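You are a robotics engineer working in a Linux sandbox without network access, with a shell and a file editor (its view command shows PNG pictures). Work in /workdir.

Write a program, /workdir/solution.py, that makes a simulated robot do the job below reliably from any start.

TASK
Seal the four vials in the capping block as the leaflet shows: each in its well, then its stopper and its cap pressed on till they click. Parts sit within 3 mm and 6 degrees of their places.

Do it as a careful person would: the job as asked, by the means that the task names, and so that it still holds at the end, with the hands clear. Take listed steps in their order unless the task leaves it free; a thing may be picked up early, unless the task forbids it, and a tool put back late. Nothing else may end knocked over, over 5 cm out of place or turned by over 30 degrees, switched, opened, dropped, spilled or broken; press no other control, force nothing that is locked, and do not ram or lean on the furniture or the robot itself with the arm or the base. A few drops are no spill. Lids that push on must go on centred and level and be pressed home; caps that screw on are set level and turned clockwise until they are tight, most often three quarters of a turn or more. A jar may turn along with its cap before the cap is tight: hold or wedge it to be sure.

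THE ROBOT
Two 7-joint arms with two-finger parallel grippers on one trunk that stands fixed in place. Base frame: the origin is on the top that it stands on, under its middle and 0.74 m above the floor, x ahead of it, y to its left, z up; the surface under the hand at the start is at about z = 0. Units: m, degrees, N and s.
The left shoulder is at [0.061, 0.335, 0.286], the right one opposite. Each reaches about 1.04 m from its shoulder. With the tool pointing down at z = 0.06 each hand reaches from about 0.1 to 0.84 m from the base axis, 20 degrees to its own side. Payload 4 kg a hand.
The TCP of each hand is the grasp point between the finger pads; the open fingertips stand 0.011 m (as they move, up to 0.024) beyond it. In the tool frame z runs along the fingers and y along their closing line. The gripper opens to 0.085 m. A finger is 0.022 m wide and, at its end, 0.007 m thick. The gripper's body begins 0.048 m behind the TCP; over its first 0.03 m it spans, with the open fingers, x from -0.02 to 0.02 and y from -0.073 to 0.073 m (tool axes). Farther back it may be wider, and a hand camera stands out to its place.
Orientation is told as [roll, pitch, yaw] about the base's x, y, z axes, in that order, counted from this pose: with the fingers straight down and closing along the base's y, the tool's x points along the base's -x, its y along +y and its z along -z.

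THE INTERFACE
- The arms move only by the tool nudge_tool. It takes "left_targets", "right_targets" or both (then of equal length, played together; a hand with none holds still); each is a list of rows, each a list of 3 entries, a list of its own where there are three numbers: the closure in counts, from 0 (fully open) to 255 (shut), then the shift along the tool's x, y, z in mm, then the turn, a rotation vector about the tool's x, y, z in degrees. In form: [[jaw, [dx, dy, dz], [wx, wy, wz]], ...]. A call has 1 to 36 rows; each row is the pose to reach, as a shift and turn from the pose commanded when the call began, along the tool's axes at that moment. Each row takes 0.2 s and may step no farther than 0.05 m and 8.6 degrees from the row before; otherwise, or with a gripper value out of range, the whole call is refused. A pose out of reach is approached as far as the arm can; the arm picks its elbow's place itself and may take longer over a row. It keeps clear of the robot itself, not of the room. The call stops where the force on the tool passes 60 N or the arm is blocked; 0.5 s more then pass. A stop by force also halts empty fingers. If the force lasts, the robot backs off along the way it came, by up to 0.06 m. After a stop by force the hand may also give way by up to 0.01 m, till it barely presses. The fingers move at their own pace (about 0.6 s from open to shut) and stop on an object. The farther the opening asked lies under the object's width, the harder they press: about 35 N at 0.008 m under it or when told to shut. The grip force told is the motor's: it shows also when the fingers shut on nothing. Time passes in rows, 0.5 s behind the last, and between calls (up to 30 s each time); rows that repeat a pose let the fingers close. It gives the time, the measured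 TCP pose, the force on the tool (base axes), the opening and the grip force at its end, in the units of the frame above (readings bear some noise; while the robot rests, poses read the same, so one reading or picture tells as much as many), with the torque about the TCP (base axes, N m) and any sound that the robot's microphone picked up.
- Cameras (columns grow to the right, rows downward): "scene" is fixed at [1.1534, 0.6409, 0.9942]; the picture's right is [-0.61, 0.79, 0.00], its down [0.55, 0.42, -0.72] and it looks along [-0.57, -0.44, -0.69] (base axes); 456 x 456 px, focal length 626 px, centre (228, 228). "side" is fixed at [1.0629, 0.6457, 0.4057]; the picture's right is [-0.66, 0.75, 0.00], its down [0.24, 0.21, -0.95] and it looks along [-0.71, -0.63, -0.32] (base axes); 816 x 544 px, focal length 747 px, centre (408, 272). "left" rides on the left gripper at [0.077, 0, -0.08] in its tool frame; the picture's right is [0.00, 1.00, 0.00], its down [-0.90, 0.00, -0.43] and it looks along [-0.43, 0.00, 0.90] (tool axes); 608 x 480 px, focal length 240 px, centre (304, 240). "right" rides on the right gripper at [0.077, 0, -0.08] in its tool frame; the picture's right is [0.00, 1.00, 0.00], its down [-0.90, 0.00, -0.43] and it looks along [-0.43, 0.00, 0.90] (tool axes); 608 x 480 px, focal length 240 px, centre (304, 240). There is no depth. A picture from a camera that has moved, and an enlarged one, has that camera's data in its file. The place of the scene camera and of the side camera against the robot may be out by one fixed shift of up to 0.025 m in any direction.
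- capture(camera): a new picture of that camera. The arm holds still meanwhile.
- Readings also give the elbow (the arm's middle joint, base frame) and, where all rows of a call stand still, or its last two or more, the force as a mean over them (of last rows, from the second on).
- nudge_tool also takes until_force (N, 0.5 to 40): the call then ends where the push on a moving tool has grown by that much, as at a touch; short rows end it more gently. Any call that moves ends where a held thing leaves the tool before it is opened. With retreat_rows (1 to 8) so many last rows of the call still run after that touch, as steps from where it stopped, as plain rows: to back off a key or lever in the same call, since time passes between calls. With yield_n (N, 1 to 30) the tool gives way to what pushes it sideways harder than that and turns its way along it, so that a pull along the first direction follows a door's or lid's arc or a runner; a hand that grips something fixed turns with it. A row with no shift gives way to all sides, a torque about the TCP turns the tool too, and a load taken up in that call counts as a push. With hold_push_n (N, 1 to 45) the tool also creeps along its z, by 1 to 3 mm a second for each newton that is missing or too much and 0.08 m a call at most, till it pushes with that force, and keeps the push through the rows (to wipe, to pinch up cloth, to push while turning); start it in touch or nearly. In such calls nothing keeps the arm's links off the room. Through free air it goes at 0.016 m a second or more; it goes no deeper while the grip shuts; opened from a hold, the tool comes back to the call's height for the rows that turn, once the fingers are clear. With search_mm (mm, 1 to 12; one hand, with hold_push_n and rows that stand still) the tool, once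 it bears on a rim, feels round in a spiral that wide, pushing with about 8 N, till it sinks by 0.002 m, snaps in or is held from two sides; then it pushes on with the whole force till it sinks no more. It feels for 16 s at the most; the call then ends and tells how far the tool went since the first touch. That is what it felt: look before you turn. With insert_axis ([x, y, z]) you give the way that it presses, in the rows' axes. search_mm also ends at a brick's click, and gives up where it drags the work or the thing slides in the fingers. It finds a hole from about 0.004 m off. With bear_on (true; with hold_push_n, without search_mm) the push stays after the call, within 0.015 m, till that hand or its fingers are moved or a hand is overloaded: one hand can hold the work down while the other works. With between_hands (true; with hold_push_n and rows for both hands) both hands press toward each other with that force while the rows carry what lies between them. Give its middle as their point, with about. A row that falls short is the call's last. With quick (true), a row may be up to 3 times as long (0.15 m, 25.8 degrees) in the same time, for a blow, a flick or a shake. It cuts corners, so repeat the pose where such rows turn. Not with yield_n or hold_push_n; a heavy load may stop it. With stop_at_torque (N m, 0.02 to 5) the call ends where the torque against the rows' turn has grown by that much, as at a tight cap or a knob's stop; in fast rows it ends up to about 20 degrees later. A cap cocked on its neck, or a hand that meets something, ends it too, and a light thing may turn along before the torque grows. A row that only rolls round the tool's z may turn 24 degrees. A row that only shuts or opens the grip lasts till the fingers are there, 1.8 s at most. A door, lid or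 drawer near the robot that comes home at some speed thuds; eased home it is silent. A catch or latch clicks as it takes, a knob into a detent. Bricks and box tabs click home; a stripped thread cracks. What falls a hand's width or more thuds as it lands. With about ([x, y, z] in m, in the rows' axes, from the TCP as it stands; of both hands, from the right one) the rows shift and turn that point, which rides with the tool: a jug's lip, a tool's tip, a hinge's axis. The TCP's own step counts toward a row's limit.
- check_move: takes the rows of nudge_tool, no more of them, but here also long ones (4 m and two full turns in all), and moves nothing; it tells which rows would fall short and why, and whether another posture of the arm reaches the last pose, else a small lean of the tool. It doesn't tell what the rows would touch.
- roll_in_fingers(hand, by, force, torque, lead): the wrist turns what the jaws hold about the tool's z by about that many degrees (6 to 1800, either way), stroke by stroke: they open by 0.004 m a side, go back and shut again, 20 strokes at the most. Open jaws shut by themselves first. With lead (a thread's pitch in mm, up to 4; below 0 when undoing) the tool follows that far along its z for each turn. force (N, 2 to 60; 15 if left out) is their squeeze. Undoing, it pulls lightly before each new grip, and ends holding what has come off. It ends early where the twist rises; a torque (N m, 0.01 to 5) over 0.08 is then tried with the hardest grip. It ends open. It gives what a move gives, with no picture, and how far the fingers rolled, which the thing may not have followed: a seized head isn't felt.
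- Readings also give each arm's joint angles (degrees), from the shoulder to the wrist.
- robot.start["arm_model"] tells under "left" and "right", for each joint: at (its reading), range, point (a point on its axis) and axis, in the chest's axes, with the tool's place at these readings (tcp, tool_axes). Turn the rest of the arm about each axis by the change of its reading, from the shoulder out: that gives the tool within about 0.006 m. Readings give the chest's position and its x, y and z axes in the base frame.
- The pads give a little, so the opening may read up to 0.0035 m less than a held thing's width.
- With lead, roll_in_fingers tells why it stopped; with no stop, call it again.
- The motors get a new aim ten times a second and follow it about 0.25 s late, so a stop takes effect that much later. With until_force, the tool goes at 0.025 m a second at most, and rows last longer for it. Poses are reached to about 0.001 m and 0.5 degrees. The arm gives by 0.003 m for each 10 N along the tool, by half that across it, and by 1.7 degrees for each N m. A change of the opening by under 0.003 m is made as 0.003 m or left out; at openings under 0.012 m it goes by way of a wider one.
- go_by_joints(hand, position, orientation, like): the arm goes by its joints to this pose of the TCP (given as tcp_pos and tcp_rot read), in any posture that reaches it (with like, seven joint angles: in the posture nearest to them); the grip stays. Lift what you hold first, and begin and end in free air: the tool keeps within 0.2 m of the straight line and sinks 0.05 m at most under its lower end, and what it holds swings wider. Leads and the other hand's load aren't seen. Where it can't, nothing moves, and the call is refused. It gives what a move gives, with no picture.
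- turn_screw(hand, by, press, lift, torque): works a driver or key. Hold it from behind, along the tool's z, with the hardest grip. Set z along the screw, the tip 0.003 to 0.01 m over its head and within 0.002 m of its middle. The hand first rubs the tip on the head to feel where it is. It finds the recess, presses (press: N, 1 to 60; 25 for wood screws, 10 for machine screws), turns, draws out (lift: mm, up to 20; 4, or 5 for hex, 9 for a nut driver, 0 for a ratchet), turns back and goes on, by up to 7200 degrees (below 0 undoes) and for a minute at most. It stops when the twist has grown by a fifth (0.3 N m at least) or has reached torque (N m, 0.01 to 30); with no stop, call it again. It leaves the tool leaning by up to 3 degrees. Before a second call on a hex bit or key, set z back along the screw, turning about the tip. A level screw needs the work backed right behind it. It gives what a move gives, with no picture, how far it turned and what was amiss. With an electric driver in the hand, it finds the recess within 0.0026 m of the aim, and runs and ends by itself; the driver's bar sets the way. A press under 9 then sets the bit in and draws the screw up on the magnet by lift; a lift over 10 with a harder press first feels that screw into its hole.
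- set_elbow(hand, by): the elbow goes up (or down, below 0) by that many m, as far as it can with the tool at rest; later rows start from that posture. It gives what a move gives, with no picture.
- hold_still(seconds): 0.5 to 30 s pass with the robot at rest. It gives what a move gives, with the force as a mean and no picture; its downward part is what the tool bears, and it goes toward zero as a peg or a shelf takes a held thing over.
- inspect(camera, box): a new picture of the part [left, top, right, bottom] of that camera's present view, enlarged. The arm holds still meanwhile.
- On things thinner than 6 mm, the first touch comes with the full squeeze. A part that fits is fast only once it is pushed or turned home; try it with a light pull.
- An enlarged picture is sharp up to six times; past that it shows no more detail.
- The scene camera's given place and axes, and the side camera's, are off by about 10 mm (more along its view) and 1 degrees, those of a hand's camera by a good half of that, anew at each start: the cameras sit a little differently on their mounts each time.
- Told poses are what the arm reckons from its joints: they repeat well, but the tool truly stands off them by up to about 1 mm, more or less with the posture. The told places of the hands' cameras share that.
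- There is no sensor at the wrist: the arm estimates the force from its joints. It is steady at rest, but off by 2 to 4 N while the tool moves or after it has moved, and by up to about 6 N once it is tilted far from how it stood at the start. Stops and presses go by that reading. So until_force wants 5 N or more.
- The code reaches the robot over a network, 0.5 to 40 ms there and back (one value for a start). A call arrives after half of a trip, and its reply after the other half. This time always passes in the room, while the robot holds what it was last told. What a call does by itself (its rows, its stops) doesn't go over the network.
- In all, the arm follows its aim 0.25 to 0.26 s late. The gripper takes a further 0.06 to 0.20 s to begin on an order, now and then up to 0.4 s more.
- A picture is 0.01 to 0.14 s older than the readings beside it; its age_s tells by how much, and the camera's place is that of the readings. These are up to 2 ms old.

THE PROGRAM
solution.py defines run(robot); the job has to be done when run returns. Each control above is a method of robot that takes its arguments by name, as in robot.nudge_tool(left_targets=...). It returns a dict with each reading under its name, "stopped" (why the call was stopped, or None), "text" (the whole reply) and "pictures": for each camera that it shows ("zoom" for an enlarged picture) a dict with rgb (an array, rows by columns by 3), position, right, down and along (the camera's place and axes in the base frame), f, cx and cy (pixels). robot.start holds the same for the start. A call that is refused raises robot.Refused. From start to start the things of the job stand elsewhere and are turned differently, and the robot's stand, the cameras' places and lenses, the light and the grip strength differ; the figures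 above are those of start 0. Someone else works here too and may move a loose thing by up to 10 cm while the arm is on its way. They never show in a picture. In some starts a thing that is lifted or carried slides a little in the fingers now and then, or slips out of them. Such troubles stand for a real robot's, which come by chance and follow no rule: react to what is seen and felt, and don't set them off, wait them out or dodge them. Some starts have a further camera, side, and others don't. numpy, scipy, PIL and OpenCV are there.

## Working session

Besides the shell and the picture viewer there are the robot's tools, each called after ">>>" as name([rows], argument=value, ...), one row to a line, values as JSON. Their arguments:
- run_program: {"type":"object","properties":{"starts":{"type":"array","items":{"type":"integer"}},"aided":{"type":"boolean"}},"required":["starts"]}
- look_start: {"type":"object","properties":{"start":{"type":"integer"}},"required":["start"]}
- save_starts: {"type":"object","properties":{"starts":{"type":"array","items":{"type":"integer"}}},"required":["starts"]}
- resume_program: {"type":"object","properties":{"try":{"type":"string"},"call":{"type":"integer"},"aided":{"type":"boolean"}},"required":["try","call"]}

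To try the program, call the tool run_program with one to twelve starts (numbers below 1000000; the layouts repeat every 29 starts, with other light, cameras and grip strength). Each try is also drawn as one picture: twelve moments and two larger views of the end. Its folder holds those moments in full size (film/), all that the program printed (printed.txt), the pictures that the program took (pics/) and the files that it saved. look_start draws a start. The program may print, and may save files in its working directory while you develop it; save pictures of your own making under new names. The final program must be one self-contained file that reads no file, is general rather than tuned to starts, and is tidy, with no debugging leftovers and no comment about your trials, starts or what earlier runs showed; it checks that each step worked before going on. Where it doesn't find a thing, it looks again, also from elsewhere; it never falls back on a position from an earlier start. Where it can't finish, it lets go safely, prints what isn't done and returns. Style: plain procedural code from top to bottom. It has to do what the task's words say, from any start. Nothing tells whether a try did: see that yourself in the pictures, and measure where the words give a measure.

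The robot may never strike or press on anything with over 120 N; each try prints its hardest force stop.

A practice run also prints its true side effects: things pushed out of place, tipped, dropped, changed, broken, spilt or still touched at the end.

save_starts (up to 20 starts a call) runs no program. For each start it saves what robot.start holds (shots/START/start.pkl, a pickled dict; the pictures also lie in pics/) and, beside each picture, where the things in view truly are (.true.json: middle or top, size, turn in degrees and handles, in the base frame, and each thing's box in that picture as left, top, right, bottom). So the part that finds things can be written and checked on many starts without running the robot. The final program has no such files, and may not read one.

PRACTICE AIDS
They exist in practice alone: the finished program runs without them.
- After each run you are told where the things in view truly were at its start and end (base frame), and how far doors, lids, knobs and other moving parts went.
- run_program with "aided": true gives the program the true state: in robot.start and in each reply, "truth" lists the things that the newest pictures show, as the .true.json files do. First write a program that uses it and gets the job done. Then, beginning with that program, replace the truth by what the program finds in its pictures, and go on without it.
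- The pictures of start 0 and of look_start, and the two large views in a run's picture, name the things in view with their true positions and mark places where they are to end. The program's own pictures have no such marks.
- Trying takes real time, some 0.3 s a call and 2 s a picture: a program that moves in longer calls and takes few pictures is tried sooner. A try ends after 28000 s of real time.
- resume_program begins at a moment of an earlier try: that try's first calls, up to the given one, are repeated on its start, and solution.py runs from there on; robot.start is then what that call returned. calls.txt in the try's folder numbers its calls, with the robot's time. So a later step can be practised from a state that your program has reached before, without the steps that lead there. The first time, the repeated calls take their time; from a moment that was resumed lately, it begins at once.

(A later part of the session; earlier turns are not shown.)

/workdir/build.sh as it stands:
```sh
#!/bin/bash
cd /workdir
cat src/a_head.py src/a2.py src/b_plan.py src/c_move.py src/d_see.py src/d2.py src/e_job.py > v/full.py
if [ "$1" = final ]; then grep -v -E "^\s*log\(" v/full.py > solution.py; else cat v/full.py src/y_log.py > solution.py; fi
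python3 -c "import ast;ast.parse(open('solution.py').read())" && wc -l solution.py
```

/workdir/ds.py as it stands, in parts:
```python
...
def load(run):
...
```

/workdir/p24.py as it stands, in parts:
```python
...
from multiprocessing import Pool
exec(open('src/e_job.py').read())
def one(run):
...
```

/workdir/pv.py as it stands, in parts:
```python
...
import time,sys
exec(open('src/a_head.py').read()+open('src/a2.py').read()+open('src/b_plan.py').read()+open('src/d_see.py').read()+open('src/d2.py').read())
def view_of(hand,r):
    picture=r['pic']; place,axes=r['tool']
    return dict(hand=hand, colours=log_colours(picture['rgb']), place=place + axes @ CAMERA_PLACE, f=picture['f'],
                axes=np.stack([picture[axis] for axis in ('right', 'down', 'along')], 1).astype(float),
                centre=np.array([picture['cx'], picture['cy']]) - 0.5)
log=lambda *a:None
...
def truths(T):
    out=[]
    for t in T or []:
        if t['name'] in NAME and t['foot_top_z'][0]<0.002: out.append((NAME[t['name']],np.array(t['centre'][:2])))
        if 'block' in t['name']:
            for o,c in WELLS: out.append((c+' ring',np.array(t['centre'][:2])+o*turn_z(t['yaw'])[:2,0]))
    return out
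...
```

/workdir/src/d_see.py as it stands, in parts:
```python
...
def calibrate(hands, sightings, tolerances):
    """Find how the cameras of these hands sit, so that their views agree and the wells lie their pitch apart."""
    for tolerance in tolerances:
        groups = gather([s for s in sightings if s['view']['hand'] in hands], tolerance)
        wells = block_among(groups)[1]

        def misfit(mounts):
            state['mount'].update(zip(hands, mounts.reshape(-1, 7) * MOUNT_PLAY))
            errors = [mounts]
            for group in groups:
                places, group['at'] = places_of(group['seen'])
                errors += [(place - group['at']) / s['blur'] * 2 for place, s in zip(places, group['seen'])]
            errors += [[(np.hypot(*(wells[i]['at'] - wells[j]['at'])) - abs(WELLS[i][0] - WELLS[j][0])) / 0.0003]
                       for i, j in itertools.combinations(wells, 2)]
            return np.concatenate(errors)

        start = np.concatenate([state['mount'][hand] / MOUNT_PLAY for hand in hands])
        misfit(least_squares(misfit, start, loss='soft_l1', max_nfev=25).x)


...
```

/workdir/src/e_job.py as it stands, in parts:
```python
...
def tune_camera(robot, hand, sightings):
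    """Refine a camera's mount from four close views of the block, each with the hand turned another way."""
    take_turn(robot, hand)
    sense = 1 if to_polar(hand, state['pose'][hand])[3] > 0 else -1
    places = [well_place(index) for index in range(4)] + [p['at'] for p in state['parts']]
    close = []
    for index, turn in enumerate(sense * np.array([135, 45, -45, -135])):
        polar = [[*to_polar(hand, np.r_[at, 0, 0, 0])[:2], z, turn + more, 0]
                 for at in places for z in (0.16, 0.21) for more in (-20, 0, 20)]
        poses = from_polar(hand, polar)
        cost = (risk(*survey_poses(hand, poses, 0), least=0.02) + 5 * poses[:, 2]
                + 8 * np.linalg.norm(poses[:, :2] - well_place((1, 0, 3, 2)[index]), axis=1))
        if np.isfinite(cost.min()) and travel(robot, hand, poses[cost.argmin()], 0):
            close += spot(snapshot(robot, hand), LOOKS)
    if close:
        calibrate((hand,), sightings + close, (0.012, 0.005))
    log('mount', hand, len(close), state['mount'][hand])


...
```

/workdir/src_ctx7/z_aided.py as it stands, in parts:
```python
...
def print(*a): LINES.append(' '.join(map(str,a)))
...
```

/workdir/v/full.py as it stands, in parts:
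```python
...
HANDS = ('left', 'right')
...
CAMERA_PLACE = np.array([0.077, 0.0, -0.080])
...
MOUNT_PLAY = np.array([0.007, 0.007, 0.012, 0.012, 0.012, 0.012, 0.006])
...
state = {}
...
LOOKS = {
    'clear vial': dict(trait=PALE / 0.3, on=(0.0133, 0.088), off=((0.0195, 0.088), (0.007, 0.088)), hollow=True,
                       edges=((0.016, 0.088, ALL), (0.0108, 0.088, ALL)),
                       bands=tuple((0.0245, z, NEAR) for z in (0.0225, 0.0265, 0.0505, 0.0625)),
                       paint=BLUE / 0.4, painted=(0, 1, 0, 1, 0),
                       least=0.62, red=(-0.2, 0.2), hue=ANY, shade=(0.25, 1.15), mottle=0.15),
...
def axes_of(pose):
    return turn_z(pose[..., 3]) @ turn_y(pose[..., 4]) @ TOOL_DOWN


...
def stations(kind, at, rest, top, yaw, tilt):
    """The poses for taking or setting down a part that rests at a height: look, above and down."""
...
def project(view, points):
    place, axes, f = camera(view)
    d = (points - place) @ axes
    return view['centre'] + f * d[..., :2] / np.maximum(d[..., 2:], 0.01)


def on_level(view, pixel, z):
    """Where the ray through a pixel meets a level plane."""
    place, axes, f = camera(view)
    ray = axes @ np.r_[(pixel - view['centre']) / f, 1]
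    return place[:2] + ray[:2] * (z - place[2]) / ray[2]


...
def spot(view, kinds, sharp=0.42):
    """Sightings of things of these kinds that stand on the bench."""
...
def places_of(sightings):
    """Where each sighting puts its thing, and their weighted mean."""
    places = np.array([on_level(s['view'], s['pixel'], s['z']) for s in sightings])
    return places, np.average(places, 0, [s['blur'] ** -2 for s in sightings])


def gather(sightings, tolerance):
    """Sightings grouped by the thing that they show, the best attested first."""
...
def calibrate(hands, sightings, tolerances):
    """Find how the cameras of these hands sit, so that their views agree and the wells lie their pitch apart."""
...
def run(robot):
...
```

View /workdir/v/c.png

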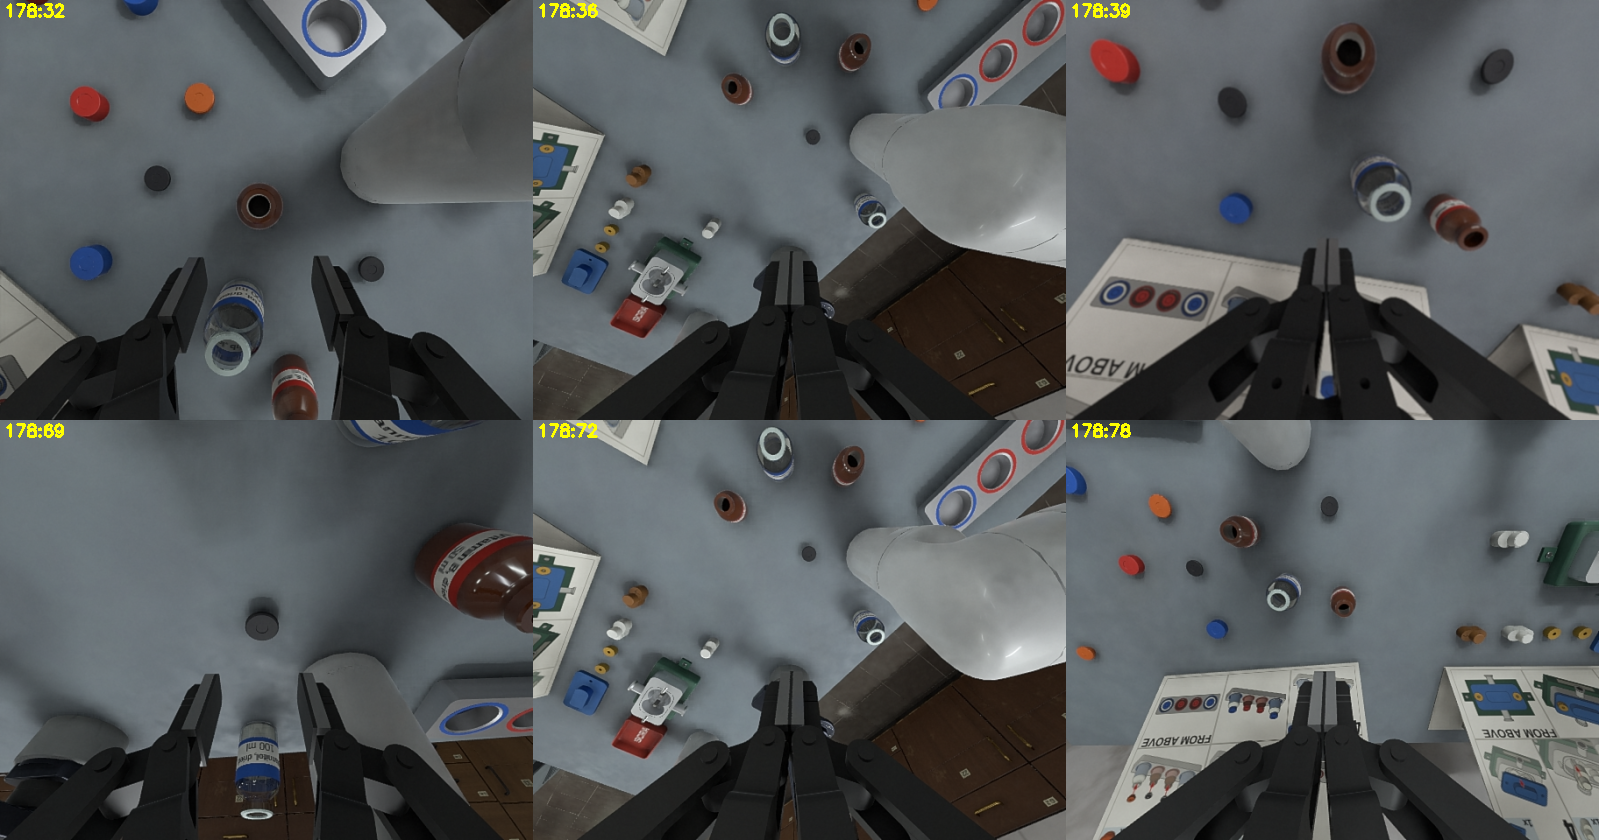

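```bash
cd /workdir && cat > p27.py <<'E'
from pv import *
from multiprocessing import Pool
def true_mount(R,V,h):
    obs=[]
    for r,v in zip(R,V):
        if r['hand']!=h: continue
        T=truths(r['truth']); state['mount']={x:np.zeros(7) for x in HANDS}
        for s in spot(v,[k for k in LOOKS if 'vial' not in k]):
            at=places_of([s])[1]; c=[p for k,p in T if k==s['kind'] and np.hypot(*(p-at))<0.03]
            if c: obs.append((v,s['pixel'],np.r_[c[0],s['z']]))
    def res(m):
        state['mount'][h]=m*MOUNT_PLAY
        return np.r_[np.concatenate([project(v,P)-u for v,u,P in obs]),m*0.3]
    return least_squares(res,np.zeros(7),loss='soft_l1',f_scale=0.5).x*MOUNT_PLAY,len(obs)
def err(m,t,h):
    # error on the bench at a typical look pose
    pose=stations('red cap',np.array([0.3,0.]),0,0.014,np.array([0.]),0)[0][0]; ax=axes_of(pose)
    v=dict(hand=h,place=pose[:3]+ax@CAMERA_PLACE,f=240,centre=np.array([304,240.]),axes=ax@np.array([[0,1,0],[-.9,0,-.43],[-.43,0,.9]]).T)
    state['mount'][h]=t; u=project(v,np.array([0.3,0,0.014])); state['mount'][h]=m
    return np.hypot(*(on_level(v,u,0.014)-[0.3,0]))*1000
def one(run):
    R=load(run); L=open('runs/%s/log.txt'%run).read().split('\n')
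    ms=[i for i,l in enumerate(L) if 'MOUNT' in l]
    if len(ms)<2: return ''
    n=sum('shot' in l for l in L[:ms[1]]); last=max(i for i in range(ms[0]) if 'STOCK' in L[i]); n0=sum('shot' in l for l in L[:last])
    V=[view_of(r['hand'],r) for r in R[:n]]; out=run[4:]
    for h in HANDS:
        t,c=true_mount(R[:n],V,h); cnt=[L[i].split()[2] for i in ms if h in L[i]][0]
        out+=' | %s %.1f>%.1f (%s)'%(h[0],err(R[n0]['mount'][h],t,h),err(R[n]['mount'][h],t,h),cnt)
        if len(sys.argv)==2 and '_' in sys.argv[1]: out+='\n true %s\n surv %s\n tuned %s\n'%(t,R[n0]['mount'][h],R[n]['mount'][h])
    return out
if __name__=='__main__':
    for x in Pool(2).map(one,[r[5:] for a in sys.argv[1:] for r in sorted(glob.glob('runs/'+a+'*'))]): print(x)
E
python3 p27.py 034_start178; python3 p27.py 034 030
```

```text
start178 | l 49.1>10.0 (8)
 true [ 0.004 -0.005  0.009  0.006  0.002  0.013 -0.004]
 surv [ 0.013  0.075 -0.033  0.154 -0.03   0.005  0.002]
 tuned [ 0.001 -0.012 -0.004  0.01   0.    -0.    -0.   ]
 | r 0.2>0.2 (25)
 true [ 0.003  0.001  0.004  0.005 -0.004  0.003 -0.002]
 surv [ 0.003  0.001  0.003  0.005 -0.005  0.002 -0.001]
 tuned [ 0.003  0.001  0.003  0.005 -0.004  0.002 -0.001]

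start147 | l 0.4>0.2 (30) | r 0.4>0.0 (31)
start153 | l 0.4>0.2 (31) | r 1.0>0.7 (33)
start159 | l 0.4>0.2 (34) | r 1.2>0.2 (30)
start160 | l 1.0>0.1 (30) | r 0.5>0.4 (32)
start165 | l 0.4>0.2 (33) | r 0.1>0.2 (34)
start170 | l 3.2>0.8 (22) | r 0.1>0.2 (25)
start173 | l 0.2>0.5 (25) | r 0.1>0.5 (25)
start178 | l 49.1>10.0 (8) | r 0.2>0.2 (25)
start186 | l 0.7>0.1 (37) | r 0.3>0.1 (36)
start194 | l 0.4>0.3 (32) | r 0.2>0.6 (34)
start199 | l 12.1>1.8 (30) | r 0.2>0.2 (31)
start202 | l 0.3>0.2 (26) | r 0.1>0.3 (25)
start100 | l 0.5>0.4 (30) | r 0.6>0.1 (33)
start103 | l 0.2>0.0 (30) | r 0.5>0.5 (30)
start108 | l 0.3>0.2 (36) | r 0.8>0.2 (29)

start111 | l 0.5>1.0 (32) | r 0.3>0.2 (36)
start113 | l 0.3>0.3 (39) | r 0.4>0.1 (38)
start83 | l 0.9>0.9 (28) | r 0.4>0.4 (27)
start88 | l 0.5>0.2 (31) | r 0.5>0.1 (36)
start93 | l 0.3>0.2 (25) | r 0.1>0.1 (26)
start97 | l 0.8>0.5 (33) | r 1.0>0.1 (35)
start98 | l 0.7>0.2 (37) | r 0.3>0.2 (34)
start99 | l 0.9>0.6 (35) | r 0.4>0.1 (39)
```

```bash
cd /workdir && cat > p28.py <<'E'
from p27 import *
def one(run):
    R=load(run); L=open('runs/%s/log.txt'%run).read().split('\n')
    ms=[i for i,l in enumerate(L) if 'MOUNT' in l]
    if len(ms)<2: return ''
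    cuts=[sum('shot' in l for l in L[:i]) for i in range(ms[0]) if 'STOCK' in L[i]]; cm=[sum('shot' in l for l in L[:i]) for i in ms]
    V=[view_of(r['hand'],r) for r in R[:cm[1]]]
    T={h:true_mount(R[:cm[1]],V,h)[0] for h in HANDS}; out=run[4:]
    def rep():
        m=dict(state['mount']); s=' '.join('%.1f'%err(m[h],T[h],h) for h in HANDS); state['mount']=m; return s
    state['mount']={h:np.zeros(7) for h in HANDS}; out+=' | zero '+rep()
    S=[]; a=0
    for b in sorted(set([min(12,cuts[0])]+cuts)):
        S+=[s for v in V[a:b] for s in spot(v,LOOKS)]
        calibrate(HANDS,S,(0.035,0.015,0.008) if a==0 else (0.025,0.012,0.008)); a=b
        out+=' | %d(l%d) '%(b,sum(s['view']['hand']=='left' for s in S))+rep()
    for b in cm:
        C=[s for v in V[a:b] for s in spot(v,LOOKS)]
        if C: calibrate((V[a]['hand'],),S+C,(0.012,0.005))
        a=b
    return out+' | tuned '+rep()
if __name__=='__main__':
    for x in Pool(2).map(one,[r[5:] for a in sys.argv[1:] for r in sorted(glob.glob('runs/'+a+'*'))],1): print(x)
E
python3 p28.py 034_start178 034_start199 034_start170 034_start160
```

```text
start178 | zero 8.2 2.1 | 12(l23) 47.3 0.5 | 18(l23) 49.3 0.4 | 24(l23) 49.1 0.2 | tuned 10.0 0.2
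start199 | zero 6.7 9.5 | 12(l17) 18.7 0.3 | 18(l17) 18.6 0.3 | 24(l17) 12.1 0.2 | tuned 1.8 0.2
start170 | zero 1.9 4.6 | 12(l22) 1.7 0.2 | 18(l22) 2.4 0.1 | 24(l22) 3.2 0.1 | tuned 0.8 0.2
start160 | zero 4.9 3.2 | 12(l39) 0.8 0.3 | 18(l39) 1.0 0.5 | tuned 0.1 0.4
```

```bash
cd /workdir && cat > p29.py <<'E'
from p27 import *
run=sys.argv[1]; R=load(run); V=[view_of(r['hand'],r) for r in R[:12]]
state['mount']={h:np.zeros(7) for h in HANDS}
S=[s for v in V for s in spot(v,LOOKS)]
T=[t for r in R[:24] for t in truths(r['truth'])]
for g in gather(S,0.035):
    l=[s for s in g['seen'] if s['view']['hand']=='left']
    if l and len(g['seen'])>1:
        d=lambda s:min([np.hypot(*(places_of([s])[1]-p)) for k,p in T if k==s['kind']],default=1)*1000
        print(g['kind'],g['at'].round(2),len(g['seen']),[(round(d(s)),round(s['blur']*1000,1)) for s in l])
E
python3 p29.py 034_start178 | sed 's/np.float64//g'
```

```text
amber vial [ 0.3  -0.24] 8 [(32, (2.1)), (13, (2.4))]
black stopper [ 0.15 -0.26] 8 [(8, (2.7)), (27, (2.8))]
black stopper [0.19 0.23] 3 [(493, (1.2)), (489, (1.4))]
black stopper [0.2  0.19] 2 [(451, (1.2)), (448, (1.3))]
black stopper [0.49 0.18] 2 [(549, (1.3)), (561, (1.4))]
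black stopper [ 0.7  -0.12] 2 [(564, (2.5))]
amber vial [ 0.3  -0.25] 2 [(5, (2.3)), (28, (2.6))]
amber vial [ 0.21 -0.34] 2 [(59, (3.0)), (52, (3.2))]
```

```bash
cd /workdir && python3 - <<'E'
def edit(f,pairs):
    s=open('src/'+f).read()
    for a,b in pairs:
        assert s.count(a)==1,(f,s.count(a),a)
        s=s.replace(a,b)
    open('src/'+f,'w').write(s)
edit('d_see.py',[('''    for tolerance in tolerances:
        groups = gather([s for s in sightings if s['view']['hand'] in hands], tolerance)
''','''    sightings = [s for s in sightings if s['view']['hand'] in hands and s['fit'] > LOOKS[s['kind']].get('sharp', 0)]
    for tolerance in tolerances:
        groups = gather(sightings, tolerance)
'''),('''            errors = [mounts]
''','''            errors = [[]]
'''),('''            return np.concatenate(errors)

        start = np.concatenate([state['mount'][hand] / MOUNT_PLAY for hand in hands])
        misfit(least_squares(misfit, start, loss='soft_l1', max_nfev=25).x)
''','''            # A wrong sighting may be far out and must count for little, but a camera is never far off its place.
            errors = np.concatenate(errors)
            return np.r_[mounts, 2 * np.sign(errors) * np.sqrt(np.log1p((errors / 2) ** 2))]

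        start = np.concatenate([state['mount'][hand] / MOUNT_PLAY for hand in hands])
        misfit(least_squares(misfit, start, max_nfev=25).x)
''')])
edit('e_job.py',[("calibrate((hand,), sightings + close, (0.012, 0.005))","calibrate((hand,), sightings + close, (0.025, 0.012, 0.005))")])
E
sed -i 's/(0.012,0.005))/(0.025,0.012,0.005))/' p28.py; time python3 p28.py 034 030 029 028 | sed 's/start//' | cut -c1-150
```

```text
147 | zero 0.4 3.3 | 12(l78) 0.4 0.4 | tuned 0.2 0.1
153 | zero 6.1 5.7 | 12(l84) 0.2 1.0 | tuned 0.1 0.7
159 | zero 6.6 4.8 | 12(l84) 0.6 1.1 | 18(l171) 0.5 1.2 | tuned 0.2 0.2
160 | zero 4.9 3.2 | 12(l39) 0.6 0.3 | 18(l39) 0.8 0.5 | tuned 0.1 0.4
165 | zero 8.8 5.7 | 12(l39) 0.5 0.2 | 18(l39) 0.4 0.1 | tuned 0.2 0.2
170 | zero 1.9 4.6 | 12(l22) 1.8 0.2 | 18(l22) 2.3 0.1 | 24(l22) 3.1 0.2 | tuned 0.8 0.2
173 | zero 6.5 6.6 | 12(l82) 0.2 0.1 | tuned 0.4 0.5
178 | zero 8.2 2.1 | 12(l23) 1.7 0.6 | 18(l23) 1.8 0.3 | 24(l23) 1.9 0.2 | tuned 0.3 0.2
186 | zero 10.6 10.0 | 12(l94) 0.7 0.3 | tuned 0.1 0.1
194 | zero 3.2 6.1 | 12(l40) 0.4 0.4 | 18(l40) 0.4 0.2 | tuned 0.3 0.6
199 | zero 6.7 9.5 | 12(l17) 4.1 0.4 | 18(l17) 1.8 0.4 | 24(l17) 1.4 0.2 | tuned 1.8 0.2
202 | zero 7.0 3.7 | 12(l86) 0.3 0.1 | tuned 0.2 0.3
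100 | zero 1.6 4.0 | 12(l85) 0.5 0.3 | tuned 0.4 0.1
103 | zero 5.1 2.1 | 12(l87) 0.2 0.5 | tuned 0.0 0.5
108 | zero 1.6 6.5 | 12(l78) 0.3 0.7 | tuned 0.2 0.2

111 | zero 5.3 1.0 | 12(l88) 0.7 0.3 | tuned 1.0 0.2
113 | zero 7.1 7.7 | 12(l90) 0.3 0.4 | tuned 0.3 0.1
83 | zero 5.7 8.1 | 12(l21) 9.3 0.4 | 18(l21) 6.9 0.3 | tuned 1.0 0.4
88 | zero 6.6 2.6 | 12(l80) 0.5 0.5 | tuned 0.2 0.1
93 | zero 8.8 4.1 | 12(l76) 0.3 0.1 | tuned 0.2 0.1
97 | zero 5.1 7.4 | 12(l79) 0.7 0.9 | tuned 0.5 0.1
98 | zero 2.4 4.4 | 12(l72) 0.7 0.3 | tuned 0.3 0.2
99 | zero 9.5 10.7 | 12(l98) 0.9 0.3 | tuned 0.6 0.1
60 | zero 7.5 1.1 | 12(l83) 0.6 0.3 | tuned 0.1 0.3
61 | zero 4.7 10.0 | 12(l95) 0.3 0.6 | tuned 0.3 0.2
62 | zero 4.1 3.8 | 12(l26) 4.0 0.8 | 18(l26) 2.9 0.3 | 24(l26) 3.1 0.3 | tuned 0.6 0.0
63 | zero 3.8 3.3 | 12(l83) 0.2 0.4 | tuned 0.5 0.3
65 | zero 3.7 2.8 | 12(l84) 0.1 0.2 | tuned 0.1 0.1
66 | zero 3.6 4.4 | 12(l79) 0.7 0.3 | tuned 0.8 0.1
67 | zero 2.0 3.0 | 12(l97) 0.2 0.2 | tuned 0.4 0.2
72 | zero 5.2 3.1 | 12(l82) 0.4 0.7 | 18(l179) 0.2 1.0 | tuned 0.1 0.2
76 | zero 6.3 10.5 | 12(l91) 0.4 0.6 | tuned 0.3 0.1
78 | zero 4.5 3.0 | 12(l35) 1.1 0.6 | 18(l35) 0.8 0.3 | tuned 0.1 0.3

86 | zero 2.1 6.8 | 12(l83) 1.1 0.0 | tuned 0.8 0.2
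15 | zero 6.6 3.6 | 12(l34) 1.0 0.2 | 18(l34) 1.1 0.1 | tuned 0.1 0.1
46 | zero 5.3 4.0 | 12(l92) 0.4 0.8 | 18(l185) 0.4 0.8 | tuned 0.1 0.2
48 | zero 4.5 8.0 | 12(l93) 0.2 1.4 | tuned 0.0 0.5
52 | zero 3.2 2.9 | 12(l70) 0.7 0.4 | tuned 0.7 0.3
54 | zero 4.1 6.9 | 12(l38) 1.9 0.2 | 18(l38) 1.7 0.1 | 24(l38) 1.4 0.1 | tuned 0.5 0.2
58 | zero 2.7 0.9 | 12(l90) 0.6 0.1 | tuned 0.6 0.1
real	5m22.683s
user	10m27.264s
sys	0m5.082s
```

```bash
cd /workdir && ./build.sh && cp -r src/* src_ctx7/
```

```text
1658 solution.py
```

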